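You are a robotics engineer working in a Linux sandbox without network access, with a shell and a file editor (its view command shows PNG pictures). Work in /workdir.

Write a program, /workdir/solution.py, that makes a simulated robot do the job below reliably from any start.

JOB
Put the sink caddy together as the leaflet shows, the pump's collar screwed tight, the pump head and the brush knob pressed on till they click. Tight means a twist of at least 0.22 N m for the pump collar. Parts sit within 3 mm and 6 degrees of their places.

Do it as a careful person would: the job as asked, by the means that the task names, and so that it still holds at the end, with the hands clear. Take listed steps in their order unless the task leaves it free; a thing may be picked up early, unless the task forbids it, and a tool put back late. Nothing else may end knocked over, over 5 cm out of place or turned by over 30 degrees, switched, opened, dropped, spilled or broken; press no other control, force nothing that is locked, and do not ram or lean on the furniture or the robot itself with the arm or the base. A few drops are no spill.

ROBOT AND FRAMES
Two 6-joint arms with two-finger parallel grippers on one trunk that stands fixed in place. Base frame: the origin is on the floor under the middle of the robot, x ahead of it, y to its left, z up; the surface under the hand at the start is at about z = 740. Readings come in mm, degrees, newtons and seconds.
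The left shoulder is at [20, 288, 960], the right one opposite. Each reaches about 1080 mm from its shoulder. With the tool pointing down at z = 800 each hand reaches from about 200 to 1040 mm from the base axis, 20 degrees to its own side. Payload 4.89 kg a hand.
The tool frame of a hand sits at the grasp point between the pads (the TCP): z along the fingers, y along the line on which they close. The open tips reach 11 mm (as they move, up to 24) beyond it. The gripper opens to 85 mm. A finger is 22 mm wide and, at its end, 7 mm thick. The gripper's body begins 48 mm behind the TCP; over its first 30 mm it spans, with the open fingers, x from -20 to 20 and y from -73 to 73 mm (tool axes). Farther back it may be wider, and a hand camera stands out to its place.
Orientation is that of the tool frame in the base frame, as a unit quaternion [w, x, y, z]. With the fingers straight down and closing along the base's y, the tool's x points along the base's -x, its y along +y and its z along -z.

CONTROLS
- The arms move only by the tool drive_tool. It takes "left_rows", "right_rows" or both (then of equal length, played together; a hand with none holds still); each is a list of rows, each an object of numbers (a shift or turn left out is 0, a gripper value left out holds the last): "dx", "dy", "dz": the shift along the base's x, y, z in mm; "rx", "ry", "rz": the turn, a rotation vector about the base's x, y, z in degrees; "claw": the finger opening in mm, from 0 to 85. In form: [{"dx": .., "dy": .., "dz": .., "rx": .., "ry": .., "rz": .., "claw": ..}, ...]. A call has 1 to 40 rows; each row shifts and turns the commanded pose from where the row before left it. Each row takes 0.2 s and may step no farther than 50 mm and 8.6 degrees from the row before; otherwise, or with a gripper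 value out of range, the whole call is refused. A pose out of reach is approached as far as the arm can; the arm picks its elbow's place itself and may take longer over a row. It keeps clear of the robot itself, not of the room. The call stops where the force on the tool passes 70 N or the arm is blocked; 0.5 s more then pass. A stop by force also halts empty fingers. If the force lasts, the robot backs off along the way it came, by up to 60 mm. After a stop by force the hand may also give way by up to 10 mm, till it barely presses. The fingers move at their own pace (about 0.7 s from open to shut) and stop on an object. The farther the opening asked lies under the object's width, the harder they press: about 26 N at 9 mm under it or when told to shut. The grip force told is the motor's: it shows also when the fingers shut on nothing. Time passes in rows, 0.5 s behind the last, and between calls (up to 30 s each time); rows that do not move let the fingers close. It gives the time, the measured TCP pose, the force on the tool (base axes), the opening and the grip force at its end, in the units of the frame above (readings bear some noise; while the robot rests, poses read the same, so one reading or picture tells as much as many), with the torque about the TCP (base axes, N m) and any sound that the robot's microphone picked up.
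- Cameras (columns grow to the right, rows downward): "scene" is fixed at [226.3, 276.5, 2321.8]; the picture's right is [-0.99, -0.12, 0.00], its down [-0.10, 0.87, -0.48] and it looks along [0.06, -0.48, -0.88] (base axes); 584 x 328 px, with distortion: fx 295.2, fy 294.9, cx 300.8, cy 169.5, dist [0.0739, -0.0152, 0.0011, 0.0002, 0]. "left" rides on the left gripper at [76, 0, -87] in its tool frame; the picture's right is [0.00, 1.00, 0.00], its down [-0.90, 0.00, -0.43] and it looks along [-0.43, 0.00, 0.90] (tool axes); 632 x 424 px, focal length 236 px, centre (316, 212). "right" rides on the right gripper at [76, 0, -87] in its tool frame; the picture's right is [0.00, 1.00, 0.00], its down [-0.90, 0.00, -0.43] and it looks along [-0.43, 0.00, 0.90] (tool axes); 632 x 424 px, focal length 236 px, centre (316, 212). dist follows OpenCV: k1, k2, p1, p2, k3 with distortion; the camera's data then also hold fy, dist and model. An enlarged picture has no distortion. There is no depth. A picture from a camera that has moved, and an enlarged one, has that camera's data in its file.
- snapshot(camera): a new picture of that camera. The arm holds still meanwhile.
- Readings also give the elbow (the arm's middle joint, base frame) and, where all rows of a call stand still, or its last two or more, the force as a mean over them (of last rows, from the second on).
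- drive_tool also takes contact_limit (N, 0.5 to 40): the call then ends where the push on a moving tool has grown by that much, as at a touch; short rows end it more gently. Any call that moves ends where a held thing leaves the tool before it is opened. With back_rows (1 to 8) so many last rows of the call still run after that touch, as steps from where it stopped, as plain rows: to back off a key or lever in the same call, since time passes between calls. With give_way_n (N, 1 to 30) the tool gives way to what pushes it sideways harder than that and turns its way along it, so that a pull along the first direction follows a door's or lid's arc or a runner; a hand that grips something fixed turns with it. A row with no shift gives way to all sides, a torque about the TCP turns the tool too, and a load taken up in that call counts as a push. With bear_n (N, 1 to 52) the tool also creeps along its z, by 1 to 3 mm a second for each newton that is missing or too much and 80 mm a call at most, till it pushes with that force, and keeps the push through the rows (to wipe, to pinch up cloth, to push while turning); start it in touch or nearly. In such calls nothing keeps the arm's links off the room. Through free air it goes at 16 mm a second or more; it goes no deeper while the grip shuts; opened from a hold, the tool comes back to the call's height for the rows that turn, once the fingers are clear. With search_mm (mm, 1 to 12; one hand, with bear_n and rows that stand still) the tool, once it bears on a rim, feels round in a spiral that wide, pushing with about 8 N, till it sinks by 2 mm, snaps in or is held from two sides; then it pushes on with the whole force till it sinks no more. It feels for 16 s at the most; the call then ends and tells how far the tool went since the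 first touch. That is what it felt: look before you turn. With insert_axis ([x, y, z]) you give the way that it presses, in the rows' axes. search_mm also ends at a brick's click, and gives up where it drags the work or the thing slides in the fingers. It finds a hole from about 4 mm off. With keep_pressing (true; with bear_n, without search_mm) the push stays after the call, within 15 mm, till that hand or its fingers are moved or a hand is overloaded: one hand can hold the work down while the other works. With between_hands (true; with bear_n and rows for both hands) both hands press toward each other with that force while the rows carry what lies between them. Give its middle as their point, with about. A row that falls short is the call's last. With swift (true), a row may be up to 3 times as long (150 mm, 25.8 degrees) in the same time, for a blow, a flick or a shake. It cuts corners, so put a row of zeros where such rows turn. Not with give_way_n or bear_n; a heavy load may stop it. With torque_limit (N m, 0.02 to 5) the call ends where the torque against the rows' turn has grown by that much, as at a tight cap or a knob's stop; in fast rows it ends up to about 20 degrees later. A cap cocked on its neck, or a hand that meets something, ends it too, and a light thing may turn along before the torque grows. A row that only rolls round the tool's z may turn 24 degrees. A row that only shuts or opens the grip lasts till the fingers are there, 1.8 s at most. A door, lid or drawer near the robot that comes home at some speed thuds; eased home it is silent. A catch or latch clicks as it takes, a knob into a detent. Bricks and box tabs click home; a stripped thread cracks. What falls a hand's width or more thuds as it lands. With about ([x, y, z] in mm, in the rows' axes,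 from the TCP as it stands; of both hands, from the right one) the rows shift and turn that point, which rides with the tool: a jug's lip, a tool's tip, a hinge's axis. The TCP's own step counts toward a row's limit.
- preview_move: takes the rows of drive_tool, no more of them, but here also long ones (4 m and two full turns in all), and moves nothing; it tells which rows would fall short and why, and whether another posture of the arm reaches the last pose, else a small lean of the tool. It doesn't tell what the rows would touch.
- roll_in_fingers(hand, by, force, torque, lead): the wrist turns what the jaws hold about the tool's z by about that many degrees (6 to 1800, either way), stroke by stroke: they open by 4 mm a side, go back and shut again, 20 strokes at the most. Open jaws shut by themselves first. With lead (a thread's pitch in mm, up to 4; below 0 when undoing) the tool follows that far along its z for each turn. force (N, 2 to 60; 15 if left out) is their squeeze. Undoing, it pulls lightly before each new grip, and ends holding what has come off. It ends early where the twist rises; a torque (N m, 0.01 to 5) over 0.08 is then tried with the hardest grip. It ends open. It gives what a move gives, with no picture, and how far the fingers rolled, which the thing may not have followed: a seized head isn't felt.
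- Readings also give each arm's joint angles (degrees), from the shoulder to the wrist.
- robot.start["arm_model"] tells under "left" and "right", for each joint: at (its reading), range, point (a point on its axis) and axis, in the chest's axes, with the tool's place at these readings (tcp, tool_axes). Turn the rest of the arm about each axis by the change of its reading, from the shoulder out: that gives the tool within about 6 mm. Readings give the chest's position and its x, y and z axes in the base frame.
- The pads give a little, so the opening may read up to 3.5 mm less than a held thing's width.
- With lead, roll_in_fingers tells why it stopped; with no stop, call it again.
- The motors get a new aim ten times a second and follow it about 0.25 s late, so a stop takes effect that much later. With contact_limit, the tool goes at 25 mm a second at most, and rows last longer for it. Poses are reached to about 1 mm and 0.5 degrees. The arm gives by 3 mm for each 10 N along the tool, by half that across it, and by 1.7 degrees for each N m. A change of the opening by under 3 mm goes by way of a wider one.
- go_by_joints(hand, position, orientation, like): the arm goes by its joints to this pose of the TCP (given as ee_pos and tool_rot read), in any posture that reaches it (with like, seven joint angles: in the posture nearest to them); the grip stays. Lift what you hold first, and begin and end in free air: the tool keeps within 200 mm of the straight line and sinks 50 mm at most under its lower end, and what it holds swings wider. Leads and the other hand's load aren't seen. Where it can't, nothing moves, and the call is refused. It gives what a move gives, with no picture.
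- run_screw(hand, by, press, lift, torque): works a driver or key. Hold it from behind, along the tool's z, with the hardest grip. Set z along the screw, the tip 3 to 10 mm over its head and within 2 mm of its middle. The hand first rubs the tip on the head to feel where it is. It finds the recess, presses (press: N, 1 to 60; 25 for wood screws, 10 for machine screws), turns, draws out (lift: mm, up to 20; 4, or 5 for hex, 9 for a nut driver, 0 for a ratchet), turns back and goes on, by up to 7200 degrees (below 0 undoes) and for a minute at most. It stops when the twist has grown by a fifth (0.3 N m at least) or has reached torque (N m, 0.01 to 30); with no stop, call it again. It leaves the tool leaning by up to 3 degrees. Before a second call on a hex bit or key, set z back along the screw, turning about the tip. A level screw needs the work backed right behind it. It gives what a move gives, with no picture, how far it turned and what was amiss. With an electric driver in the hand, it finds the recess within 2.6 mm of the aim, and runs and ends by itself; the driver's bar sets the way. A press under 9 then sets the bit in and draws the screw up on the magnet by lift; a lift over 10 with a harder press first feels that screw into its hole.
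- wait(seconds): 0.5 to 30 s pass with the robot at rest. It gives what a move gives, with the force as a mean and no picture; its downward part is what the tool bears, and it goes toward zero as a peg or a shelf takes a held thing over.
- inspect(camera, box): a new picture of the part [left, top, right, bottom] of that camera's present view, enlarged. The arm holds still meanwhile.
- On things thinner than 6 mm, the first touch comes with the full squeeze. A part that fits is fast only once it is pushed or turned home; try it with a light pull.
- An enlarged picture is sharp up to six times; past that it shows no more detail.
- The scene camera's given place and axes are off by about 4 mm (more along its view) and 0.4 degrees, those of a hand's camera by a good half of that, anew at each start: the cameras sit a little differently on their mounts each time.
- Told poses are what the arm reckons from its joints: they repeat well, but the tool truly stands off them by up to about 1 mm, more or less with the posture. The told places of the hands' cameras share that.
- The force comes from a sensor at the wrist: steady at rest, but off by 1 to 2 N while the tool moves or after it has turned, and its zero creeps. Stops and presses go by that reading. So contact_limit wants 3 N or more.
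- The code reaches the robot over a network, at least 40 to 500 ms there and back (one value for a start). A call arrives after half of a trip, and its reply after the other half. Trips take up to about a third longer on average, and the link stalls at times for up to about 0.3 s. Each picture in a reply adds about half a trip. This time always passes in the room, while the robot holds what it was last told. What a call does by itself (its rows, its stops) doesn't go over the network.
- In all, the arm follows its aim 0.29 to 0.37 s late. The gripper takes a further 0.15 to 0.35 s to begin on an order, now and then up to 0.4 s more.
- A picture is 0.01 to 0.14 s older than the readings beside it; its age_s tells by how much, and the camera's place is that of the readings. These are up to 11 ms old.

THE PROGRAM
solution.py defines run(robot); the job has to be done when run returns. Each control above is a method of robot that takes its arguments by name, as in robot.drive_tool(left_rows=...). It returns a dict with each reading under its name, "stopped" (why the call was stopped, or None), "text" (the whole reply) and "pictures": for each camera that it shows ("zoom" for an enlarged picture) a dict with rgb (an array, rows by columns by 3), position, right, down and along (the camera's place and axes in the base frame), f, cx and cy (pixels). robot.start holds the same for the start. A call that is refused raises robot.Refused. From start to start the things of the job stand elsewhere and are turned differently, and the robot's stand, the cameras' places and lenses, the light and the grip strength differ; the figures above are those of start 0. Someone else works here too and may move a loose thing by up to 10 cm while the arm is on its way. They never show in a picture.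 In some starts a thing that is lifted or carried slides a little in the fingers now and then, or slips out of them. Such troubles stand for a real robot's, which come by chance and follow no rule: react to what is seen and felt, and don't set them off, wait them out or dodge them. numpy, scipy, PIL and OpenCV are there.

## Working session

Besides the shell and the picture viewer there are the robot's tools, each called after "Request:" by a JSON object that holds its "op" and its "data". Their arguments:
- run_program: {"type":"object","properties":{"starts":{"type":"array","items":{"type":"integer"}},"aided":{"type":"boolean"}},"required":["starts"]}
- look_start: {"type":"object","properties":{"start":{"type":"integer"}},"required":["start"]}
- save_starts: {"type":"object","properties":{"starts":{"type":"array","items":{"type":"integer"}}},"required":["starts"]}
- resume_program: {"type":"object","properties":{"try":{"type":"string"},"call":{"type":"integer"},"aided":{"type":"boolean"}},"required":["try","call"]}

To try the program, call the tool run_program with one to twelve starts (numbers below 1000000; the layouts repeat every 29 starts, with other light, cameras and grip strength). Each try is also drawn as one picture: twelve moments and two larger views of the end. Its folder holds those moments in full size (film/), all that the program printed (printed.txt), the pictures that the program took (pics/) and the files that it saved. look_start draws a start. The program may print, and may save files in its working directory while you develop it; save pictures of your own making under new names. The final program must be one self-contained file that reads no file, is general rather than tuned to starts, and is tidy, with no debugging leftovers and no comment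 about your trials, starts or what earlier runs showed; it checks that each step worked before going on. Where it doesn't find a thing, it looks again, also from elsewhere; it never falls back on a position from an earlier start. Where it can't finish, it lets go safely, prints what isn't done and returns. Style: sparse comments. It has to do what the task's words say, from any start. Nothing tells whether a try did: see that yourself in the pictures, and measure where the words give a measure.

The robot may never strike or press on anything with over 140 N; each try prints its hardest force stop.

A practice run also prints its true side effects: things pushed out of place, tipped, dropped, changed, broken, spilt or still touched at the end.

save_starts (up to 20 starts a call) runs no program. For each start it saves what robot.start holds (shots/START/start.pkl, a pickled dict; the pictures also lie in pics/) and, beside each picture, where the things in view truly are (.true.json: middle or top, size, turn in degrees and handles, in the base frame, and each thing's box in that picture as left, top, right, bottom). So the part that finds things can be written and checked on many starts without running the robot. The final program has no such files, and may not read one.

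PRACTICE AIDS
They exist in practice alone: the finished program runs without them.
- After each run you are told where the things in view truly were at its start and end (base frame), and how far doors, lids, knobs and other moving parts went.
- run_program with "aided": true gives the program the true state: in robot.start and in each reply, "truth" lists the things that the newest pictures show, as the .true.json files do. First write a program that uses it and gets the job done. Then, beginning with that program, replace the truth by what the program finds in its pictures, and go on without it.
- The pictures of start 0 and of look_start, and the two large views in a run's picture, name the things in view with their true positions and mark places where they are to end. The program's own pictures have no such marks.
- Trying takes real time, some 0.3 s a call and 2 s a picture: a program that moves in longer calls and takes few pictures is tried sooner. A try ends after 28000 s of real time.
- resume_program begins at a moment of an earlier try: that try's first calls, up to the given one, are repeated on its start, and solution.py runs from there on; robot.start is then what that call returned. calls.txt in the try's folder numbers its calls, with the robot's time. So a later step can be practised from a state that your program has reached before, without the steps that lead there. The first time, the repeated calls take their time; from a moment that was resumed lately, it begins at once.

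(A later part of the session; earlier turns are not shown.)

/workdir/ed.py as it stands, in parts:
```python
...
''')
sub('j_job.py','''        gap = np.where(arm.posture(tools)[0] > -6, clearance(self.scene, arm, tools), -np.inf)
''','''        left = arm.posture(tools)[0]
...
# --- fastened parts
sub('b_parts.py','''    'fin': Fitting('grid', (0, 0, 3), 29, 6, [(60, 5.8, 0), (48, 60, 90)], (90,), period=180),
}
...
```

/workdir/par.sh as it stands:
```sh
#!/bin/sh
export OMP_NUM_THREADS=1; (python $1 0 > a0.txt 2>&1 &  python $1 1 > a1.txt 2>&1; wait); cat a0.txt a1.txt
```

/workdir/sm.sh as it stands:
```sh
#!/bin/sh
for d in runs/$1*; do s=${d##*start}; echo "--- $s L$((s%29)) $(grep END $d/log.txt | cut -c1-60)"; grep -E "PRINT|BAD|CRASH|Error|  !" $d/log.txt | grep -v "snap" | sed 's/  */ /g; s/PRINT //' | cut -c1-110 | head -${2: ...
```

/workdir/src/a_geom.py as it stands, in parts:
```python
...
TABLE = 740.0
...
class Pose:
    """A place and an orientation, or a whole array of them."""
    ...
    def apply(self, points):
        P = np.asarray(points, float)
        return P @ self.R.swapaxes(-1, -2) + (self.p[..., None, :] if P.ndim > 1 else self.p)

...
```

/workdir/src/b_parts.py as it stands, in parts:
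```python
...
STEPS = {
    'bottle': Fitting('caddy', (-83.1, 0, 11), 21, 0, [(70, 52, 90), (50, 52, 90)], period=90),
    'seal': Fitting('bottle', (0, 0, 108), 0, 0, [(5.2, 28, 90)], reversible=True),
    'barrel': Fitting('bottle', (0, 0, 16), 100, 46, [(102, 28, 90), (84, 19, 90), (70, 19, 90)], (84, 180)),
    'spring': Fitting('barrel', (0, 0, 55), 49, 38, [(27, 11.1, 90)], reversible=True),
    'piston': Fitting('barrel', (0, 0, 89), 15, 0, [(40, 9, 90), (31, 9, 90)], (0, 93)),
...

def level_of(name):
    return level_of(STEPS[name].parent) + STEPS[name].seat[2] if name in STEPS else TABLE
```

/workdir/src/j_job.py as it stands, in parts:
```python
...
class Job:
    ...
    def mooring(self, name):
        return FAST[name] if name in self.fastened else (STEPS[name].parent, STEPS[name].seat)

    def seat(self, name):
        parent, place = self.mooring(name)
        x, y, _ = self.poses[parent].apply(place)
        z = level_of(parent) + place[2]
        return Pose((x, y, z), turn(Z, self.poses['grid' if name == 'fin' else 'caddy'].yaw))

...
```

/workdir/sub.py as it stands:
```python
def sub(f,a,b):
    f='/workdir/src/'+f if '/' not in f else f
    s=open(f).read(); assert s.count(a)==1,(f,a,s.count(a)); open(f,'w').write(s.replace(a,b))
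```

```bash
cd /workdir && cat src/e_fit.py; cat devlog.py
```

```text
# ---------------------------------------------------------------- fitting a part to pictures

def thinned(items, count):
    return items[np.linspace(0, len(items) - 1, min(count, len(items))).astype(int)]


def in_sight(view, P, name, others):
    shown = view.shows(P)
    for other, pose in {**others, **view.held}.items():
        if other != name and shown.any():
            shown[shown] = ~SHAPES[other].hides(pose.local(P[shown]), pose.local(view.camera.p))
    return shown


@lru_cache(8)
def wiry(view, size):
    """The view, repainted white where it has detail finer than size pixels: a coil then looks solid."""
    disc = cv2.getStructuringElement(cv2.MORPH_ELLIPSE, (size, size))
    high, low = (cv2.morphologyEx(view.image, way, disc) / np.float32(256) for way in (cv2.MORPH_CLOSE, cv2.MORPH_OPEN))
    detail = contrast(high, low)
    detail = cv2.GaussianBlur(np.clip((detail - 1.5 * np.median(detail)) / 60, 0, 1), (0, 0), size / 25)
    painted = copy(view)
    painted.image = np.uint16(256 * ([100, 112, 100] + detail[..., None] * [60, 48, 60]))
    painted.reference = tints(np.float32([100, 112, 100]))
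    return painted


class Sight:
    """What one picture should show of a part in a given pose: edges, and points of its skin."""

    def __init__(self, view, name, pose, others, count):
        shape = SHAPES[name]
        self.view, self.name = view, name
        index, skin = shape.visible_edges(pose.local(view.camera.p)), thinned(shape.skin, 48)
        full = shape.lengths[index].sum()
        index = thinned(index, count)
        shown = in_sight(view, pose.apply(np.r_[shape.points[index], skin]), name, others)
        self.lengths = (shape.lengths[index] * full / shape.lengths[index].sum())[shown[:len(index)]]
        self.share = self.lengths.sum() / full
        self.skin, index = skin[shown[len(index):]], index[shown[:len(index)]]
        self.points = shape.points[index]
        self.edges = Edges(view, pose.apply(self.points), shape.tangents[index] @ pose.R.T,
                           shape.normals[index].sum(1) @ pose.R.T)

    def colour(self, poses):
        rgb = self.view.rgb(self.view.project(poses.apply(self.skin)))
        return (self.view.likeness(self.name, rgb).sum(-1) + 0.5) / (len(self.skin) + 1)

    def score(self, poses, gap):
        inner, outer = self.edges.sides(poses.apply(self.points), gap)
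        step = contrast(inner, outer)
        fits = step / (step + 25) * (0.25 + self.view.likeness(self.name, inner))
        return np.average(fits, -1, self.lengths) + 0.5 * self.colour(poses)


def sights(views, name, pose, others, count):
    if name == 'spring':
        middle = pose.apply(SHAPES[name].middle)
        views = views + [wiry(view, min(int(5.5 * view.f / length(middle - view.camera.p)), 70) | 1) for view in views]
    found = [Sight(view, name, pose, others, count) for view in views]
    return [sight for sight in found if sight.share > 0.12 or sight.lengths.sum() > 70]


def search(name, pose, frame, views, others, spread, scales):
    """The best of many poses scattered round a guess, in ever narrower rounds."""
    seen, best = sights(views, name, pose, others, 80), 0
    for scale in scales if seen else ():
        poses = nudged(pose, SCATTER * spread * scale, frame)
        gap = np.clip(scale * spread[0] / 4, 0.8, 1.2 + SHAPES[name].radius / 30)
        scores = np.average([sight.score(poses, gap) for sight in seen], 0, [sight.share for sight in seen])
        best, pose, frame = scores.max(), poses[scores.argmax()], poses[scores.argmax()] @ pose.inv() @ frame
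    return best, pose, frame


def refine(name, guess, frame, views, others, spread):
    """Lays the part's edges on those in the pictures; gives the quality of the fit, from 0 to 1, and the pose."""
    total, pose = np.zeros(6), guess
    for reach in (2.8, 1.4):
        seen = sights(views, name, pose, others, 300)
        if not seen:
            return 0, guess
        terms = [sight.edges.terms(frame, reach, sight.lengths / 20) for sight in seen]
        move, support = settle(*map(np.concatenate, zip(*terms)), np.divide(spread, 2), total, reach)
        total += move
        pose = nudged(guess, total, frame)
    enough = [0.14, 0.5] if name == 'spring' else [0.5]
    colours = np.reshape([sight.colour(pose) for sight in seen], (len(enough), -1))
    return support * min(*colours.mean(1) / enough, 1), pose


def best_of(fits):
    return max(fits, key=lambda entry: entry[0], default=(0, None))


def level_frame(name, pose):
    return Pose(pose.apply(SHAPES[name].bulk), turn(Z, heading(pose.axis)))


def fit(name, guesses, views, others, spread, frame=None):
    """Quality and pose of a part that lies off one of the guesses by at most spread: three shifts, three turns."""
    spread = np.array(spread, float)
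    found = [(0, guess, level_frame(name, guess) if frame is None else frame) for guess in guesses]
    for keep, scales in ((None, [1]), (4, [0.6, 0.35]), (2, [0.25, 0.12])):
        found = sorted(found, key=lambda entry: -entry[0])[:keep]
        found = [search(name, pose, axes, views, others, spread, scales) for _, pose, axes in found]
    return best_of(refine(name, pose, axes, views, others, spread) for _, pose, axes in found)


def flipped(name):
    return Pose(SHAPES[name].height * Z, turn(Y, 180))


def track(name, pose, views, others):
    """Fits a resting part anew; a tilt or a wider move has to fit clearly better to be believed."""
    upright = abs(pose.axis[2]) > 0.99
    if upright:
        pose = pose.turned(align(pose.axis, np.sign(pose.axis[2]) * Z), pose.apply(SHAPES[name].bulk))
    pitch, yaw = 0 if upright else 4, 0 if upright and name in STEPS and not STEPS[name].period else 5
    on_table = pose.apply(SHAPES[name].corners)[:, 2].min() < TABLE + 6
    ways_up = [pose, pose @ flipped(name)] if on_table and name in ('collar', 'cup') else [pose]
    quality, pose = best_of(fit(name, [guess], views, others, (4, 4, 2, 0, pitch, yaw)) for guess in ways_up)
    for spread in ((11, 11, 11, 0, 2 * pitch, 3 * yaw), (4, 4, 4, 14, 14, yaw)):
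        if quality < 0.72:
            better, other = fit(name, [pose], views, others, spread)
            if better > quality + 0.08:
                quality, pose = better, other
    return quality, pose


def track_held(name, pose, view, others, bumped=False):
    """Fits a part in the fingers, where it may have slid down or, above all after a bump, swung."""
    frame = view.tool.back(8 - tip_reach(view.opening))
    roll = 10 if name == 'head' else 0.4
    rock = 0.4 + roll * (1 - abs(frame.axis @ pose.axis))
    firm = refine(name, pose, frame, [view], others, (1, 0.8, 0.7, rock, 0.4, roll))
    plumb = Pose(frame.p, align(frame.axis, -Z) @ frame.R)
    loose = [refine(name, firm[1], frame, [view], others, (3, 0.8, 3, 2, 5, max(roll, 2))),
             fit(name, [pose + -d * Z for d in range(-4, 20, 4)], [view], others, (0.8, 0.8, 3, 0.6, 0.6, roll), plumb),
             fit(name, [pose], [view], others, (8, 0.8, 10, 2, 16, max(roll, 2)), frame)]

    def doubt(slid):
        way = slid.apply(SHAPES[name].skin) - pose.apply(SHAPES[name].skin)
        return 0.04 + min(length(way - 0.9 * way.mean(0) * Z).mean(), 7) * (0.022 if bumped else 0.055)

    return best_of([firm] + [(quality - doubt(slid), slid) for quality, slid in loose])


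def coil_shows(barrel, view):
    """By how much a ring at the height of the spring's top is brighter than the barrel's bore on either side."""
    rings = np.array([bore(r, 88)[:, 0] for r in (5, 4, 6)]) + lattice(*[np.arange(-2, 2.1, 0.25)] * 2, 0)[:, None, None]
    rings = rings[:, :, ~SHAPES['barrel'].hides(bore(5.5, 88)[:, 0], barrel.local(view.camera.p))]
    coil, inner, outer = tints(view.rgb(view.project(barrel.apply(rings))))[..., 2].sum(2).T / max(rings.shape[2], 1)
    return (coil - np.maximum(inner, outer)).max()


import pickle, time, resource, builtins
cv2.setNumThreads(1)
NAMES={'sink caddy':'caddy','parts rack':'rack','soap bottle':'bottle','neck seal':'seal','pump barrel':'barrel','pump spring':'spring','pump piston':'piston','pump collar':'collar','pump head':'head','brush cup':'cup','brush head':'brush','brush knob':'knob','drain grid':'grid','sponge fin':'fin'}
class Dev:
    truth={}; n=0; f=open('log.txt','w'); vf=open('views.pkl','wb'); ff=open('fits.pkl','wb'); t=0; calls=0; t0=time.time(); fresh=(); tag='survey'
def log(*a): builtins.print('%d/%.0f'%(Dev.calls,Dev.t),*a,file=Dev.f,flush=True)
def print(*a): log('PRINT',*a)
np.set_printoptions(precision=1,suppress=True,linewidth=200)
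def true_pose(n):
    t=Dev.truth[n]; R=turn(Z,t['yaw'])@turn(Y,t['tilt'])
    return Pose(np.array(t['centre'])-R@SHAPES[n].middle,R)
def err(n,p):
    if n not in Dev.truth or p is None: return ''
    t=Dev.truth[n]; return 'err%s %s tilt %s'%('' if n in Dev.fresh else '(old)',p.apply(SHAPES[n].middle)-t['centre'],t['tilt'])+(' dyaw %.0f'%wrap(p.yaw-t['yaw'],STEPS[n].period) if n in STEPS and STEPS[n].period else '')
def ps(p): return 'None' if p is None else '%s t%.0f y%.0f'%(p.p-TABLE*Z,angle(p.axis,Z),p.yaw)
class Spy:
    def __init__(s,robot): s.r=robot; s.start=robot.start; s.Refused=robot.Refused; s.take(robot.start)
    def take(s,r):
        Dev.t=r.get('time_s',Dev.t)
        if r.get('pictures'):
            new={NAMES[t['name']]:t for t in r.get('truth') or [] if t['name'] in NAMES}
            Dev.truth={**Dev.truth,**new}; Dev.fresh=tuple(new)
        return r
    def __getattr__(s,k):
        def call(**a):
            Dev.calls+=1
            r=s.take(getattr(s.r,k)(**a))
            if r.get('heard') or (r.get('stopped') and 'asked' not in r['stopped']): log('  !',r.get('heard'),str(r.get('stopped'))[:90])
            return r
        return call
def pp(p): return (np.array(p.p),np.array(p.R))
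def safely(f,*a,**k):
    try: f(*a,**k)
    except Exception as e: log('HOOK',repr(e))
def hook(owner,name,after=None,before=None):
    f=getattr(owner,name) if owner else globals()[name]
    def g(*a,**k):
        if before: safely(before,*a,*k.values())
        r=f(*a,**k)
        if after: safely(after,r,*a,**k)
        return r
    setattr(owner,name,g) if owner else globals().__setitem__(name,g)
def _v(v,arm,pic):
    v.id=Dev.n; Dev.n+=1
    pickle.dump(dict(png=cv2.imencode('.png',np.ascontiguousarray(pic['rgb']))[1],f=v.f,cx=pic['cx'],cy=pic['cy'],tool=pp(v.tool),camera=pp(v.camera),opening=v.opening,side=arm.side,truth=Dev.truth,fresh=Dev.fresh,call=Dev.calls,held={arm.holding:pp(v.tool@arm.in_hand)} if arm.holding else {},tag=Dev.tag,poses={n:pp(p) for n,p in Dev.job.poses.items()}),Dev.vf); Dev.vf.flush()
def rec(kind,n,views,q,p): pickle.dump((kind,n,[v.id for v in views],q,pp(p)),Dev.ff); Dev.ff.flush(); return 'v%s q%.2f'%(','.join(str(v.id) for v in views),q)
hook(Arm,'view',_v)
hook(Job,'__init__',lambda r,j,*a:setattr(Dev,'job',j))
hook(Job,'survey',lambda r,j,*a:log('survey',len(r),[round(float(a.calibration),2) for a in j.arms]),lambda j,*a:setattr(Dev,'tag','survey'))
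hook(Job,'look',None,lambda j,n,*a:setattr(Dev,'tag',n))
hook(Job,'look_at_held',None,lambda j,*a:setattr(Dev,'tag','held '+j.arm.holding))
hook(Job,'find',lambda p,j,n,*v:log(' find',n,ps(p),err(n,p)))
hook(Job,'advance',None,lambda j,n:log('==',n))
def _pick(j,n,s,g): Dev.tag='pre '+n; log(' pick',n,j.arm.side,'tilt %.0f w%.0f open%.0f cost %.1f'%(angle(s.tool[g].axis,-Z),s.width[g],s.opening[g],s.cost[g]))
hook(Job,'take',None,_pick)
hook(Arm,'grip',lambda r,a,n,w:n!='collar' and abs(a.opening-w)>1 and log(' grip',a.opening))
hook(None,'track',lambda r,n,p,vs,o:log(' track',n,rec('track',n,vs,*r),ps(r[1]),err(n,r[1])))
hook(None,'track_held',lambda r,n,p,v,*a:log(' held',n,rec('held',n,[v],*r),'d',(r[1].p-p.p)@v.tool.R,'r',rotvec(r[1].R@p.R.T)@v.tool.R,err(n,r[1])))
hook(None,'refine',lambda r,*a:setattr(Dev,'last',r))
_ss=Job.shift_seen
def _shift(j,n,v):
    try: return _ss(j,n,v)
    finally: log(' seen',n,rec('seen',n,[v],*Dev.last),Dev.last[1].p-j.poses[n].p)
Job.shift_seen=_shift
def _feel(r,a,pose,force,*x):
    if r or a.holding: log('  feel',force,r,'left',a.pose.p-pose.p,'F',a.force,'foot %.1f'%((a.pose@a.in_hand).p[2]-TABLE) if a.holding else '')
hook(Arm,'feel',_feel)
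def _fo(r,a,poses,*x,**k):
    if 'torque_limit' in k and (r or Dev.verbose): log('  turn',len(poses),r,'F',a.force,'M %.2f'%a.moment[2],'z %.1f'%a.pose.p[2])
Dev.verbose=False
hook(Arm,'follow',_fo)
_t=Job.tighten
def _tighten(j,*a):
    M=[]; rd=j.arm.read
    j.arm.read=lambda r:(rd(r),M.append(round(100*j.arm.moment[2])))
    try: r=_t(j,*a)
    finally: del j.arm.read
    log('  tighten',r,*M); return r
Job.tighten=_tighten
hook(Job,'check',lambda r,j,n:log(' check',n,'OK' if r else 'BAD',j.poses[n].p-j.seat(n).p if n in j.poses else None))
hook(None,'coil_shows',lambda r,b,v:log(' coil %.2f v%d'%(r,v.id)))
_run=run
def run(robot):
    robot=Spy(robot)
    try: _run(robot)
    except BaseException:
        import traceback; log('CRASH',traceback.format_exc()[-900:]); raise
    finally: log('END real %.0f cpu %.0f MB %.0f views %d'%(time.time()-Dev.t0,time.process_time(),resource.getrusage(0).ru_maxrss/1024,Dev.n))
```

```bash
cd /workdir && python - <<'E'
from sub import sub
sub('b_parts.py','''

def level_of(name):
    return level_of(STEPS[name].parent) + STEPS[name].seat[2] if name in STEPS else TABLE
''','')
sub('j_job.py','''    def seat(self, name):
        parent, place = self.mooring(name)
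        x, y, _ = self.poses[parent].apply(place)
        z = level_of(parent) + place[2]
        return Pose((x, y, z), turn''','''    def level(self, name):
        parent, place = self.mooring(name)
        return place[2] + (self.level(parent) if parent in STEPS else TABLE)

    def seat(self, name):
        parent, place = self.mooring(name)
        x, y, _ = self.poses[parent].apply(place)
        return Pose((x, y, self.level(name)), turn''')
E
tail -5 src/b_parts.py; grep -n level_of src/*.py *.py | grep -v solution; ./build.sh; time N=4 SEEDS="2 10" timeout 560 ./par.sh mock.py
```

```text
    'grid': Fitting('caddy', (73.1, 0, 11), 21, 6, [(22, 16, 0), (27, 52, 90)], (0, 90, 138, 180), period=180),
    'fin': Fitting('grid', (0, 0, 3), 29, 6, [(60, 5.8, 0), (48, 60, 90)], (90,), period=180),
}
# Where parts sit once they are fast, counted from a part that is then still in sight.
FAST = {'collar': ('bottle', (0, 0, 94)), 'head': ('collar', (0, 0, 50)), 'knob': ('cup', (0, 0, 50))}
2 156 829 69s 7 (np.float64(-23.3), ['recover', 'leave', 'withdraw', 'move'], 54) 
4 158 979 71s 9  ([('fin', array([ 724., -212.,  743.]), 90, array([ 841., -226.,  754.]))], ['fin: no way to grasp the fin', 'move caddy', 'fin: no way to grasp the fin', 'not done: fin'])
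6 161 714 78s 7  
8 166 724 93s 6 (np.float64(-15.5), ['recover', 'leave', 'withdraw', 'move'], 298) 
3 157 649 77s 8 (np.float64(-5.5), ['recover', 'leave', 'withdraw', 'move'], 503) 
5 160 657 31s 6  ([('head', array([755., 119., 753.]), 90, array([929., -83., 895.]))], ['head: no way to grasp the head', 'move brush', 'head: no way to grasp the head', 'not done: head, cup, brush, knob, grid, fin'])
7 162 838 72s 6  ([('fin', array([764., -65., 743.]), 90, array([708.,  66., 754.]))], ['fell fin 90', 'fin: the fin slipped', 'fin: no way to grasp the fin', 'not done: fin'])
9 168 498 88s 2  
real	5m14.074s
user	9m32.669s
sys	0m4.337s
```

Request:
{"op": "run_program", "data": {"starts": [176,178,183,184,187,190,209,215,217,218], "aided": true}}

```text
start 176: the program ran to its end; ended at 1247 s after 475 calls; force stops 0; side effects: none; picture: runs/034_start176/film.png
truly, at the start (base frame, mm): sink caddy middle [780.0, -40.0, 756.0], turned -90.0 degrees; drain grid middle [843.0, -327.0, 756.0], turned 165.0 degrees; sponge fin middle [901.0, 94.0, 799.0], turned -74.0 degrees; brush cup middle [788.0, -229.0, 758.0], turned -175.0 degrees; brush head middle [952.0, -316.0, 769.0], turned 53.0 degrees; soap bottle middle [728.0, 264.0, 794.0], turned -75.0 degrees; neck seal middle [816.0, 179.0, 744.0], turned 22.0 degrees; pump barrel middle [908.0, 145.0, 772.0], turned 113.0 degrees; pump spring middle [687.0, -59.0, 757.0], turned -37.0 degrees; pump piston middle [751.0, 116.0, 765.0], turned 10.0 degrees; brush knob middle [881.0, -122.0, 763.0], turned 39.0 degrees; pump collar middle [653.0, 5.0, 754.0], turned -82.0 degrees; pump head middle [641.0, -180.0, 751.0], turned -107.0 degrees; cracked seal middle [700.0, 470.0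, 745.0], turned -90.0 degrees
truly, at the end (base frame, mm): sink caddy middle [780.0, -40.0, 756.0], turned -90.0 degrees; drain grid middle [780.0, -113.0, 767.0], turned 90.0 degrees; sponge fin middle [780.0, -113.0, 791.0], turned -90.0 degrees; brush cup middle [781.0, -28.0, 769.0], turned -114.0 degrees; brush head middle [781.0, -29.0, 784.0], turned 101.0 degrees; soap bottle middle [780.0, 43.0, 805.0], turned -92.0 degrees; neck seal middle [780.0, 43.0, 863.0], turned 19.0 degrees; pump barrel middle [780.0, 43.0, 819.0], turned 98.0 degrees; pump spring middle [780.0, 43.0, 839.0], turned -53.0 degrees; pump piston middle [779.0, 43.0, 881.0], turned 34.0 degrees; brush knob middle [781.0, -29.0, 824.0], turned 84.0 degrees; pump collar middle [780.0, 43.0, 859.0], turned -109.0 degrees; pump head middle [765.0, 43.0, 906.0], turned -90.0 degrees; cracked seal middle [700.0, 470.0, 745.0], turned -90.0 degrees

start 178: the program ran to its end; ended at 1248 s after 465 calls; force stops 0; side effects: none; picture: runs/034_start178/film.png
truly, at the start (base frame, mm): sink caddy middle [717.0, 27.0, 756.0], turned 175.0 degrees; drain grid middle [676.0, -140.0, 756.0], turned -25.0 degrees; sponge fin middle [786.0, 277.0, 799.0], turned -95.0 degrees; brush cup middle [716.0, 167.0, 758.0], turned 170.0 degrees; brush head middle [942.0, -31.0, 769.0], turned -71.0 degrees; soap bottle middle [711.0, 433.0, 794.0], turned -71.0 degrees; neck seal middle [877.0, -18.0, 744.0], turned -66.0 degrees; pump barrel middle [831.0, 335.0, 772.0], turned -115.0 degrees; pump piston middle [658.0, 265.0, 765.0], turned 78.0 degrees; brush knob middle [915.0, -108.0, 763.0], turned -98.0 degrees; pump collar middle [792.0, 183.0, 754.0], turned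 3.0 degrees; pump head middle [616.0, 368.0, 751.0], turned -97.0 degrees; cracked seal middle [700.0, 570.0, 745.0], turned -90.0 degrees; new seal middle [700.0, 660.0, 745.0], turned -90.0 degrees; scrap tray middle [860.0, 600.0, 752.0], turned -90.0 degrees; parts rack middle [826.0, 299.0, 770.0], turned -95.0 degrees
truly, at the end (base frame, mm): sink caddy middle [717.0, 27.0, 756.0], turned 175.0 degrees; drain grid middle [644.0, 33.0, 767.0], turned -6.0 degrees; sponge fin middle [644.0, 33.0, 791.0], turned 174.0 degrees; brush cup middle [729.0, 26.0, 769.0], turned 171.0 degrees; brush head middle [729.0, 26.0, 784.0], turned -71.0 degrees; soap bottle middle [800.0, 19.0, 805.0], turned -97.0 degrees; neck seal middle [800.0, 19.0, 863.0], turned -68.0 degrees; pump barrel middle [800.0, 19.0, 819.0], turned 0.0 degrees; pump piston middle [800.0, 20.0, 881.0], turned 60.0 degrees; brush knob middle [729.0, 26.0, 824.0], turned -84.0 degrees; pump collar middle [800.0, 19.0, 859.0], turned -9.0 degrees; pump head middle [802.0, 34.0, 906.0], turned 175.0 degrees

start 183: the program ran to its end; ended at 1850 s after 687 calls; force stops 0; side effects: none; picture: runs/034_start183/film.png
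truly, at the start (base frame, mm): sink caddy middle [780.0, -140.0, 756.0], turned -90.0 degrees; drain grid middle [661.0, -338.0, 756.0], turned 154.0 degrees; sponge fin middle [889.0, 43.0, 799.0], turned -55.0 degrees; brush cup middle [881.0, -357.0, 758.0], turned 32.0 degrees; brush head middle [963.0, -224.0, 769.0], turned -100.0 degrees; soap bottle middle [651.0, -114.0, 794.0], turned -105.0 degrees; neck seal middle [682.0, -27.0, 744.0], turned 16.0 degrees; pump barrel middle [945.0, 81.0, 814.0], turned -55.0 degrees; pump spring middle [711.0, -37.0, 746.0], turned -109.0 degrees; pump piston middle [736.0, 16.0, 765.0], turned -109.0 degrees; brush knob middle [763.0, -338.0, 763.0], turned -44.0 degrees; pump collar middle [634.0, 52.0, 754.0], turned -22.0 degrees; pump head middle [895.0, -125.0, 751.0], turned 38.0 degrees; cracked seal middle [700.0, 370.0, 745.0], turned -90.0 degrees
truly, at the end (base frame, mm): sink caddy middle [780.0, -140.0, 756.0], turned -90.0 degrees; drain grid middle [661.0, -338.0, 756.0], turned 154.0 degrees; sponge fin middle [889.0, 43.0, 799.0], turned -55.0 degrees; brush cup middle [881.0, -357.0, 758.0], turned 32.0 degrees; brush head middle [963.0, -224.0, 769.0], turned -100.0 degrees; soap bottle middle [780.0, -57.0, 805.0], turned -92.0 degrees; neck seal middle [780.0, -57.0, 863.0], turned 13.0 degrees; pump barrel middle [780.0, -57.0, 819.0], turned -71.0 degrees; pump spring middle [780.0, -57.0, 839.0], turned -164.0 degrees; pump piston middle [780.0, -57.0, 881.0], turned -176.0 degrees; brush knob middle [763.0, -338.0, 763.0], turned -44.0 degrees; pump collar middle [780.0, -57.0, 859.0], turned -20.0 degrees; pump head middle [846.0, -51.0, 750.0], turned -107.0 degrees; new seal middle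 [700.0, 460.0, 745.0], turned -90.0 degrees; cracked seal middle [700.0, 370.0, 745.0], turned -90.0 degrees

start 184: the program ran to its end; ended at 1337 s after 594 calls; force stops 0; side effects: none; picture: runs/034_start184/film.png
truly, at the start (base frame, mm): sink caddy middle [750.0, -83.0, 756.0], turned -96.0 degrees; drain grid middle [691.0, -320.0, 756.0], turned -86.0 degrees; sponge fin middle [787.0, 167.0, 799.0], turned -126.0 degrees; brush cup middle [815.0, -306.0, 758.0], turned -62.0 degrees; brush head middle [896.0, -215.0, 769.0], turned -127.0 degrees; soap bottle middle [902.0, -41.0, 794.0], turned 90.0 degrees; neck seal middle [623.0, -214.0, 744.0], turned 3.0 degrees; pump barrel middle [830.0, 110.0, 772.0], turned 46.0 degrees; pump spring middle [658.0, -79.0, 757.0], turned 116.0 degrees; pump piston middle [840.0, 295.0, 765.0], turned -38.0 degrees; brush knob middle [631.0, -17.0, 763.0], turned 8.0 degrees; pump collar middle [983.0, 126.0, 754.0], turned 118.0 degrees; pump head middle [674.0, 165.0, 751.0], turned -121.0 degrees; parts rack middle [832.0, 164.0, 770.0], turned -126.0 degrees; cracked seal middle [700.0, 420.0, 745.0], turned -90.0 degrees
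truly, at the end (base frame, mm): sink caddy middle [750.0, -83.0, 756.0], turned -96.0 degrees; drain grid middle [742.0, -156.0, 767.0], turned -96.0 degrees; sponge fin middle [742.0, -156.0, 791.0], turned -96.0 degrees; brush cup middle [752.0, -71.0, 769.0], turned -15.0 degrees; brush head middle [752.0, -70.0, 784.0], turned -78.0 degrees; soap bottle middle [759.0, 0.0, 805.0], turned 82.0 degrees; neck seal middle [758.0, 0.0, 863.0], turned 31.0 degrees; pump barrel middle [758.0, 0.0, 819.0], turned 54.0 degrees; pump spring middle [757.0, -1.0, 839.0], turned 112.0 degrees; pump piston middle [758.0, 0.0, 881.0], turned -59.0 degrees; brush knob middle [752.0, -70.0, 824.0], turned 23.0 degrees; pump collar middle [759.0, 0.0, 859.0], turned 151.0 degrees; pump head middle [745.0, 1.0, 906.0], turned -96.0 degrees; cracked seal middle [700.0, 420.0, 745.0], turned -90.0 degrees; new seal middle [700.0, 510.0, 745.0], turned -90.0 degrees

start 187: the program ran to its end; ended at 1121 s after 530 calls; force stops 0; side effects: none; picture: runs/034_start187/film.png
truly, at the start (base frame, mm): sink caddy middle [799.0, -138.0, 756.0], turned -90.0 degrees; drain grid middle [866.0, -360.0, 756.0], turned 117.0 degrees; sponge fin middle [839.0, 71.0, 799.0], turned -85.0 degrees; brush cup middle [922.0, -145.0, 758.0], turned 31.0 degrees; brush head middle [720.0, -314.0, 769.0], turned 20.0 degrees; soap bottle middle [726.0, 251.0, 794.0], turned 23.0 degrees; neck seal middle [758.0, 53.0, 744.0], turned 46.0 degrees; pump barrel middle [952.0, 181.0, 749.0], turned 84.0 degrees; pump spring middle [675.0, 39.0, 757.0], turned -59.0 degrees; pump piston middle [657.0, -74.0, 765.0], turned -129.0 degrees; brush knob middle [635.0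, -235.0, 763.0], turned 2.0 degrees; pump collar middle [669.0, -163.0, 754.0], turned -95.0 degrees; pump head middle [684.0, 149.0, 751.0], turned 5.0 degrees; cracked seal middle [700.0, 370.0, 745.0], turned -90.0 degrees; new seal middle [700.0, 460.0, 745.0], turned -90.0 degrees; scrap tray middle [860.0, 400.0, 752.0], turned -90.0 degrees
truly, at the end (base frame, mm): sink caddy middle [799.0, -138.0, 756.0], turned -90.0 degrees; drain grid middle [799.0, -211.0, 767.0], turned 90.0 degrees; sponge fin middle [799.0, -210.0, 791.0], turned -90.0 degrees; brush cup middle [799.0, -126.0, 769.0], turned 74.0 degrees; brush head middle [799.0, -126.0, 784.0], turned 64.0 degrees; soap bottle middle [799.0, -55.0, 805.0], turned -2.0 degrees; neck seal middle [799.0, -54.0, 863.0], turned 22.0 degrees; pump barrel middle [799.0, -55.0, 819.0], turned -169.0 degrees; pump spring middle [800.0, -54.0, 839.0], turned -63.0 degrees; pump piston middle [799.0, -55.0, 881.0], turned -135.0 degrees; brush knob middle [799.0, -126.0, 824.0], turned 63.0 degrees; pump collar middle [799.0, -55.0, 859.0], turned -106.0 degrees; pump head middle [785.0, -55.0, 907.0], turned -90.0 degrees; new seal middle [700.0, 460.0, 745.0], turned -90.0 degrees; cracked seal middle [700.0, 370.0, 745.0], turned -90.0 degrees

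start 190: the program ran to its end; ended at 1107 s after 472 calls; force stops 0; side effects: none; picture: runs/034_start190/film.png
truly, at the start (base frame, mm): sink caddy middle [867.0, -254.0, 756.0], turned -69.0 degrees; drain grid middle [731.0, -256.0, 756.0], turned 85.0 degrees; sponge fin middle [808.0, -38.0, 799.0], turned -84.0 degrees; brush cup middle [685.0, -117.0, 758.0], turned 24.0 degrees; brush head middle [846.0, -438.0, 769.0], turned -22.0 degrees; soap bottle middle [673.0, 120.0, 794.0], turned -113.0 degrees; neck seal middle [947.0, -13.0, 744.0], turned 121.0 degrees; pump barrel middle [875.0, -32.0, 814.0], turned -84.0 degrees; pump spring middle [628.0, 17.0, 757.0], turned 145.0 degrees; brush knob middle [916.0, -507.0, 763.0], turned 51.0 degrees; pump collar middle [735.0, -19.0, 754.0], turned -165.0 degrees; pump head middle [810.0, 160.0, 751.0], turned -154.0 degrees; cracked seal middle [700.0, 270.0, 745.0], turned -90.0 degrees; new seal middle [700.0, 360.0, 745.0], turned -90.0 degrees
truly, at the end (base frame, mm): sink caddy middle [867.0, -254.0, 756.0], turned -69.0 degrees; drain grid middle [893.0, -323.0, 767.0], turned 111.0 degrees; sponge fin middle [893.0, -323.0, 791.0], turned -69.0 degrees; brush cup middle [862.0, -244.0, 769.0], turned 86.0 degrees; brush head middle [862.0, -244.0, 784.0], turned 157.0 degrees; soap bottle middle [837.0, -176.0, 805.0], turned -159.0 degrees; neck seal middle [837.0, -176.0, 863.0], turned 164.0 degrees; pump barrel middle [837.0, -176.0, 819.0], turned -90.0 degrees; pump spring middle [836.0, -175.0, 839.0], turned 101.0 degrees; brush knob middle [862.0, -244.0, 824.0], turned -125.0 degrees; pump collar middle [837.0, -176.0, 859.0], turned -145.0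 degrees; pump head middle [825.0, -170.0, 906.0], turned -115.0 degrees; new seal middle [700.0, 360.0, 745.0], turned -90.0 degrees

start 209: the program ran to its end; ended at 1479 s after 553 calls; force stops 0; side effects: none; picture: runs/034_start209/film.png
truly, at the start (base frame, mm): sink caddy middle [800.0, -29.0, 756.0], turned -136.0 degrees; drain grid middle [838.0, -157.0, 756.0], turned -29.0 degrees; sponge fin middle [1000.0, 97.0, 799.0], turned -136.0 degrees; brush cup middle [734.0, -210.0, 758.0], turned 152.0 degrees; brush head middle [627.0, -19.0, 769.0], turned -41.0 degrees; soap bottle middle [969.0, -45.0, 794.0], turned 42.0 degrees; neck seal middle [777.0, 91.0, 744.0], turned -154.0 degrees; pump barrel middle [1047.0, 48.0, 814.0], turned -136.0 degrees; pump spring middle [945.0, 236.0, 757.0], turned 95.0 degrees; pump piston middle [903.0, -92.0, 765.0], turned -2.0 degrees; brush knob middle [647.0, -119.0, 763.0], turned 120.0 degrees; pump collar middle [792.0, 193.0, 754.0], turned -47.0 degrees; pump head middle [896.0, 177.0, 751.0], turned -39.0 degrees
truly, at the end (base frame, mm): sink caddy middle [800.0, -29.0, 756.0], turned -136.0 degrees; drain grid middle [746.0, -79.0, 767.0], turned -136.0 degrees; sponge fin middle [745.0, -79.0, 791.0], turned -136.0 degrees; brush cup middle [809.0, -20.0, 769.0], turned 166.0 degrees; brush head middle [809.0, -20.0, 784.0], turned -162.0 degrees; soap bottle middle [860.0, 29.0, 805.0], turned 42.0 degrees; neck seal middle [860.0, 28.0, 863.0], turned -99.0 degrees; pump barrel middle [860.0, 28.0, 819.0], turned -159.0 degrees; pump spring middle [859.0, 28.0, 839.0], turned 96.0 degrees; pump piston middle [859.0, 28.0, 881.0], turned 1.0 degrees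; brush knob middle [809.0, -20.0, 824.0], turned 120.0 degrees; pump collar middle [860.0, 29.0, 859.0], turned -45.0 degrees; pump head middle [850.0, 38.0, 906.0], turned -136.0 degrees

start 215: the program ran to its end; ended at 1245 s after 511 calls; force stops 0; side effects: none; picture: runs/034_start215/film.png
truly, at the start (base frame, mm): sink caddy middle [612.0, 170.0, 756.0], turned 105.0 degrees; drain grid middle [542.0, 9.0, 756.0], turned 119.0 degrees; sponge fin middle [813.0, 227.0, 799.0], turned -139.0 degrees; brush cup middle [570.0, -175.0, 758.0], turned 148.0 degrees; brush head middle [425.0, 35.0, 769.0], turned -20.0 degrees; soap bottle middle [788.0, 87.0, 794.0], turned 179.0 degrees; neck seal middle [812.0, 329.0, 744.0], turned 94.0 degrees; pump barrel middle [887.0, 188.0, 772.0], turned -164.0 degrees; pump spring middle [712.0, 6.0, 757.0], turned -107.0 degrees; pump piston middle [774.0, 293.0, 765.0], turned -95.0 degrees; brush knob middle [461.0, -63.0, 763.0], turned -171.0 degrees; pump collar middle [901.0, 318.0, 754.0], turned -120.0 degrees; pump head middle [1022.0, 130.0, 751.0], turned -124.0 degrees; leaflet middle [870.0, -105.0, 873.0], turned -139.0 degrees; parts rack middle [857.0, 214.0, 770.0], turned -139.0 degrees
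truly, at the end (base frame, mm): sink caddy middle [612.0, 170.0, 756.0], turned 105.0 degrees; drain grid middle [592.0, 242.0, 767.0], turned 105.0 degrees; sponge fin middle [592.0, 241.0, 791.0], turned -75.0 degrees; brush cup middle [614.0, 158.0, 769.0], turned 147.0 degrees; brush head middle [613.0, 158.0, 784.0], turned -19.0 degrees; soap bottle middle [633.0, 90.0, 805.0], turned -167.0 degrees; neck seal middle [633.0, 91.0, 863.0], turned 75.0 degrees; pump barrel middle [633.0, 91.0, 819.0], turned -74.0 degrees; pump spring middle [632.0, 91.0, 839.0], turned -96.0 degrees; pump piston middle [634.0, 90.0, 881.0], turned -79.0 degrees; brush knob middle [613.0, 158.0, 824.0], turned -156.0 degrees; pump collar middle [633.0, 90.0, 859.0], turned -148.0 degrees; pump head middle [648.0, 94.0, 906.0], turned 105.0 degrees

start 217: the program ran to its end; ended at 1319 s after 525 calls; force stops 0; side effects: none; picture: runs/034_start217/film.png
truly, at the start (base frame, mm): sink caddy middle [739.0, 44.0, 756.0], turned 84.0 degrees; drain grid middle [697.0, -155.0, 756.0], turned -50.0 degrees; sponge fin middle [741.0, 275.0, 799.0], turned -76.0 degrees; brush cup middle [877.0, -213.0, 758.0], turned -150.0 degrees; brush head middle [848.0, -59.0, 769.0], turned -92.0 degrees; soap bottle middle [784.0, 458.0, 794.0], turned -48.0 degrees; neck seal middle [626.0, 186.0, 744.0], turned 105.0 degrees; pump barrel middle [807.0, 292.0, 814.0], turned -76.0 degrees; pump spring middle [874.0, 299.0, 757.0], turned 6.0 degrees; pump piston middle [661.0, 51.0, 765.0], turned 128.0 degrees; brush knob middle [841.0, 29.0, 763.0], turned 163.0 degrees; pump collar middle [924.0, 90.0, 754.0], turned 159.0 degrees; pump head middle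 [646.0, 405.0, 751.0], turned 3.0 degrees; parts rack middle [772.0, 309.0, 770.0], turned -76.0 degrees; cracked seal middle [700.0, 570.0, 745.0], turned -90.0 degrees; new seal middle [700.0, 660.0, 745.0], turned -90.0 degrees
truly, at the end (base frame, mm): sink caddy middle [739.0, 44.0, 756.0], turned 84.0 degrees; drain grid middle [746.0, 117.0, 767.0], turned -96.0 degrees; sponge fin middle [746.0, 118.0, 791.0], turned -96.0 degrees; brush cup middle [739.0, 32.0, 769.0], turned 165.0 degrees; brush head middle [738.0, 32.0, 784.0], turned -79.0 degrees; soap bottle middle [731.0, -39.0, 805.0], turned -97.0 degrees; neck seal middle [731.0, -39.0, 863.0], turned 87.0 degrees; pump barrel middle [731.0, -39.0, 819.0], turned -118.0 degrees; pump spring middle [730.0, -38.0, 839.0], turned -17.0 degrees; pump piston middle [732.0, -39.0, 881.0], turned 106.0 degrees; brush knob middle [738.0, 32.0, 824.0], turned 118.0 degrees; pump collar middle [731.0, -39.0, 859.0], turned 132.0 degrees; pump head middle [746.0, -40.0, 906.0], turned 84.0 degrees

start 218: the program ran to its end; ended at 1268 s after 529 calls; force stops 0; side effects: none; picture: runs/034_start218/film.png
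truly, at the start (base frame, mm): sink caddy middle [848.0, -70.0, 756.0], turned 171.0 degrees; drain grid middle [832.0, -195.0, 756.0], turned -90.0 degrees; sponge fin middle [860.0, 146.0, 799.0], turned -86.0 degrees; brush cup middle [700.0, -327.0, 758.0], turned -97.0 degrees; brush head middle [651.0, -156.0, 769.0], turned 136.0 degrees; soap bottle middle [665.0, -31.0, 794.0], turned 46.0 degrees; neck seal middle [879.0, 288.0, 744.0], turned -14.0 degrees; pump barrel middle [928.0, 150.0, 814.0], turned -86.0 degrees; pump spring middle [743.0, 344.0, 757.0], turned -5.0 degrees; pump piston middle [700.0, 104.0, 765.0], turned -147.0 degrees; brush knob middle [861.0, -318.0, 763.0], turned 132.0 degrees; pump collar middle [784.0, 54.0, 754.0], turned -31.0 degrees; pump head middle [687.0, 161.0, 751.0], turned 115.0 degrees; cracked seal middle [700.0, 470.0, 745.0], turned -90.0 degrees; new seal middle [700.0, 560.0, 745.0], turned -90.0 degrees; parts rack middle [896.0, 173.0, 770.0], turned -86.0 degrees
truly, at the end (base frame, mm): sink caddy middle [848.0, -70.0, 756.0], turned 171.0 degrees; drain grid middle [776.0, -59.0, 767.0], turned -9.0 degrees; sponge fin middle [775.0, -59.0, 791.0], turned 170.0 degrees; brush cup middle [860.0, -72.0, 769.0], turned -111.0 degrees; brush head middle [858.0, -71.0, 784.0], turned 146.0 degrees; soap bottle middle [929.0, -84.0, 805.0], turned -11.0 degrees; neck seal middle [929.0, -83.0, 863.0], turned -46.0 degrees; pump barrel middle [929.0, -83.0, 819.0], turned -111.0 degrees; pump spring middle [928.0, -83.0, 839.0], turned -69.0 degrees; pump piston middle [929.0, -83.0, 881.0], turned -179.0 degrees; brush knob middle [858.0, -71.0, 824.0], turned -168.0 degrees; pump collar middle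 [929.0, -84.0, 859.0], turned -27.0 degrees; pump head middle [931.0, -70.0, 906.0], turned 170.0 degrees; cracked seal middle [700.0, 470.0, 745.0], turned -90.0 degrees
```

```bash
cd /workdir; ./sm.sh 034 10; grep -n -A60 "== head" runs/034_start183/log.txt | cut -c1-170 | head -70
```

```text
--- 176 L2 475/1247 END real 1388 cpu 109 MB 272 views 131
475/1247 done
--- 178 L4 465/1248 END real 1369 cpu 79 MB 316 views 132
103/258 check seal BAD [-0.3 -0.3 2.3]
465/1248 done
--- 183 L9 687/1850 END real 1930 cpu 339 MB 261 views 303
301/809 ! None stopped in row 12 (right hand): the held thing left the tool; the commanded pose is now th
301/809 head: the head slipped
354/926 head: the head is not where it was
401/1031 head: the head is not where it was
448/1164 head: the head is not where it was
495/1300 head: the head is not where it was
542/1434 head: the head is not where it was
589/1567 head: the head is not where it was
636/1701 head: the head is not where it was
683/1833 head: the head is not where it was
--- 184 L10 594/1337 END real 1489 cpu 157 MB 280 views 187
232/497 collar: the collar is not where it was
279/610 collar: the collar is not where it was
594/1337 done
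--- 187 L13 530/1121 END real 1314 cpu 87 MB 314 views 162
219/452 collar: the collar has moved
530/1121 done
--- 190 L16 472/1106 END real 1268 cpu 75 MB 282 views 134
449/1052 check knob BAD [ 2.8 -0.2 0.4]
472/1106 done
--- 209 L6 553/1479 END real 1539 cpu 109 MB 281 views 159
81/204 seal: the fingers missed the seal
420/1123 check brush BAD [ 1.3 1.1 -0.2]
424/1131 check brush BAD [ 1.3 1.4 -0.3]
553/1479 done
--- 215 L12 511/1245 END real 1470 cpu 135 MB 291 views 159
79/163 seal: no way to grasp the seal
511/1245 done
--- 217 L14 525/1319 END real 1532 cpu 84 MB 282 views 137
322/780 check head BAD [2. 0.2 0.6]
328/803 check head BAD [2.2 0.4 0.8]
525/1319 done
--- 218 L15 529/1268 END real 1412 cpu 81 MB 297 views 140
397/952 check brush BAD [ 2.6 -0.1 -0.5]
401/959 check brush BAD [ 2.8 0.1 -0.2]
529/1268 done
86:283/765 == head
87-287/773  track piston v79,80 q0.85 [778.8 -56.4 115.8] t0 y15 err [-1.2  0.6 -0.2] tilt 0
88-291/783  track head v81,82 q0.70 [ 886.2 -114.    -0.4] t0 y38 err [-0.4  0.3 -0.4] tilt 0 dyaw -0
89-291/783  pick head right tilt 0 w26 open48 cost 0.6
90-294/790  seen head v83 q0.72 [ 0.2  0.2 -0. ]
91-300/805  held head v84 q0.78 d [-0. -0.  0.] r [-0.  -0.  -0.1] err [-0.1  0.9 -0.3] tilt 0 dyaw 0
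92-301/809   ! None stopped in row 12 (right hand): the held thing left the tool; the commanded pose is now th
93-301/809 PRINT head: the head slipped
94-342/890 survey 24 [0.94, 0.96]
95-342/890  track head v89,101,92 q0.00 [775.1 -57.3 152. ] t0 y-93 err [-84.4  -5.7 153. ] tilt 90 dyaw 14
96-342/890  find head [851.5 -39.5  -0.6] t0 y-79 err [-7.7  8.9  0.4] tilt 90 dyaw 28
97:342/890 == head
98-348/912  track piston v109,110 q0.82 [779.4 -56.5 115.2] t0 y15 err [-0.6  0.5 -0.8] tilt 0
99-352/920  track head v111,112 q0.27 [851.6 -38.6  -3. ] t0 y-78 err [-7.6  9.5 -2. ] tilt 90 dyaw 29
100-354/926  track head v112,113 q0.28 [851.2 -38.6  -2.4] t0 y-76 err [-7.9  9.3 -1.4] tilt 90 dyaw 31
101-354/926 PRINT head: the head is not where it was
102-393/1002 survey 24 [0.94, 0.96]
103-393/1002  track head v119,128,117,123 q0.01 [782.3 -55.3 155.1] t0 y-91 err [-77.2  -4.1 156.1] tilt 90 dyaw 16
104-393/1002  find head [839.1 -33.5  12.6] t91 y116 err [-3.3  0.4  2.4] tilt 90 dyaw -137
105:393/1002 == head
106-399/1026  track head v138,139 q0.27 [840.5 -33.1  12.2] t94 y145 err [-2.3  0.8  1.3] tilt 90 dyaw -108
107-401/1031  track head v139,140 q0.30 [840.5 -33.   12. ] t90 y70 err [-3.4  0.7  1.8] tilt 90 dyaw 177
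108-401/1031 PRINT head: the head is not where it was
109-440/1109 survey 24 [0.94, 0.96]
110-440/1109  track head v146,157,144,150 q0.02 [777.5 -61.7 155.9] t0 y-89 err [-82.  -10.9 156.9] tilt 90 dyaw 18
111-440/1109  find head [850.8 -39.1  18.9] t180 y120 err [-6.8  5.1 -2.1] tilt 90 dyaw -133
112:440/1109 == head
113-446/1160  track head v165,166 q0.23 [850.7 -39.5  16.6] t180 y128 err [-6.   3.2 -4.4] tilt 90 dyaw -125
114-448/1164  track head v166,167 q0.24 [849.3 -37.3  20.2] t180 y122 err [-8.1  6.5 -0.8] tilt 90 dyaw -131
115-448/1164 PRINT head: the head is not where it was
116-487/1244 survey 24 [0.94, 0.96]
117-487/1244  track head v172,184,175 q0.00 [788.1 -56.6 155.8] t0 y-90 err [-71.4  -5.4 156.8] tilt 90 dyaw 17
118-487/1244  find head [846.  -25.3  20.1] t87 y-91 err [-14.8  16.7  10.7] tilt 90 dyaw 16
119:487/1244 == head
120-493/1294  track head v192,193 q0.22 [849.9 -30.6  19.3] t90 y35 err [-12.1  13.6   9.2] tilt 90 dyaw 142
121-495/1300  track head v193,194 q0.27 [853.1 -29.4  16.8] t100 y76 err [-9.1 15.5  5. ] tilt 90 dyaw -177
122-495/1300 PRINT head: the head is not where it was
123-534/1377 survey 24 [0.94, 0.96]
124-534/1377  track head v200,209,198,204 q0.01 [779.9 -55.9 155.7] t0 y-91 err [-79.6  -4.6 156.7] tilt 90 dyaw 16
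125-534/1377  find head [838.2 -30.6  34.1] t180 y159 err [-12.7   7.8  13.1] tilt 90 dyaw -94
126:534/1377 == head
127-540/1428  track head v219,220 q0.25 [842.3 -35.8  34.3] t180 y162 err [-7.9  2.3 13.3] tilt 90 dyaw -91
128-542/1434  track head v220,221 q0.23 [844.4 -36.   32. ] t180 y161 err [-5.9  2.2 11. ] tilt 90 dyaw -92
129-542/1434 PRINT head: the head is not where it was
130-581/1511 survey 24 [0.94, 0.96]
131-581/1511  track head v227,238,231,225 q0.02 [777.  -61.7 154.7] t0 y-89 err [-82.5 -10.9 155.7] tilt 90 dyaw 18
132-581/1511  find head [831.5 -68.4  40.1] t180 y-39 err [-6.  -6.9 19.1] tilt 90 dyaw 68
133:581/1511 == head
134-587/1562  track head v246,247 q0.15 [833.  -64.   39.1] t180 y-40 err [-4.3 -2.6 18.1] tilt 90 dyaw 67
135-589/1567  track head v247,248 q0.15 [833.5 -65.2  40.2] t180 y-36 err [-4.5 -3.3 19.2] tilt 90 dyaw 71
136-589/1567 PRINT head: the head is not where it was
137-628/1647 survey 24 [0.94, 0.96]
138-628/1647  track head v253,265,256 q0.01 [787.8 -57.2 154.9] t0 y-88 err [-71.7  -6.6 155.9] tilt 90 dyaw 19
139-628/1647  find head [852.4 -28.7  10.5] t79 y-119 err [-10.2  17.5   2.9] tilt 90 dyaw -12
140:628/1647 == head
141-634/1696  track head v273,274 q0.25 [853.6 -29.4   8.9] t76 y-114 err [-8.6 15.8  1.8] tilt 90 dyaw -7
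142-636/1701  track head v274,275 q0.22 [854.1 -28.5   7.7] t84 y-128 err [-8.8 18.4 -0.9] tilt 90 dyaw -21
143-636/1701 PRINT head: the head is not where it was
144-675/1780 survey 24 [0.94, 0.96]
145-675/1780  track head v281,290,285,279 q0.01 [785.1 -62.7 153.9] t0 y-89 err [-74.4 -12.  154.9] tilt 90 dyaw 18
146-675/1780  find head [819.  -48.5  31.4] t97 y159 err [-22.3 -14.2  20.2] tilt 90 dyaw -94
147:675/1780 == head
148-681/1829  track head v300,301 q0.26 [821.6 -43.7  29.1] t97 y161 err [-19.   -9.3  17.8] tilt 90 dyaw -92
149-683/1833  track head v301,302 q0.23 [825.8 -43.5  27.4] t100 y163 err [-14.   -8.6  15.6] tilt 90 dyaw -90
150-683/1833 PRINT head: the head is not where it was
151-687/1850 PRINT not done: head, cup, brush, knob, grid, fin
152-687/1850 END real 1930 cpu 339 MB 261 views 303
```

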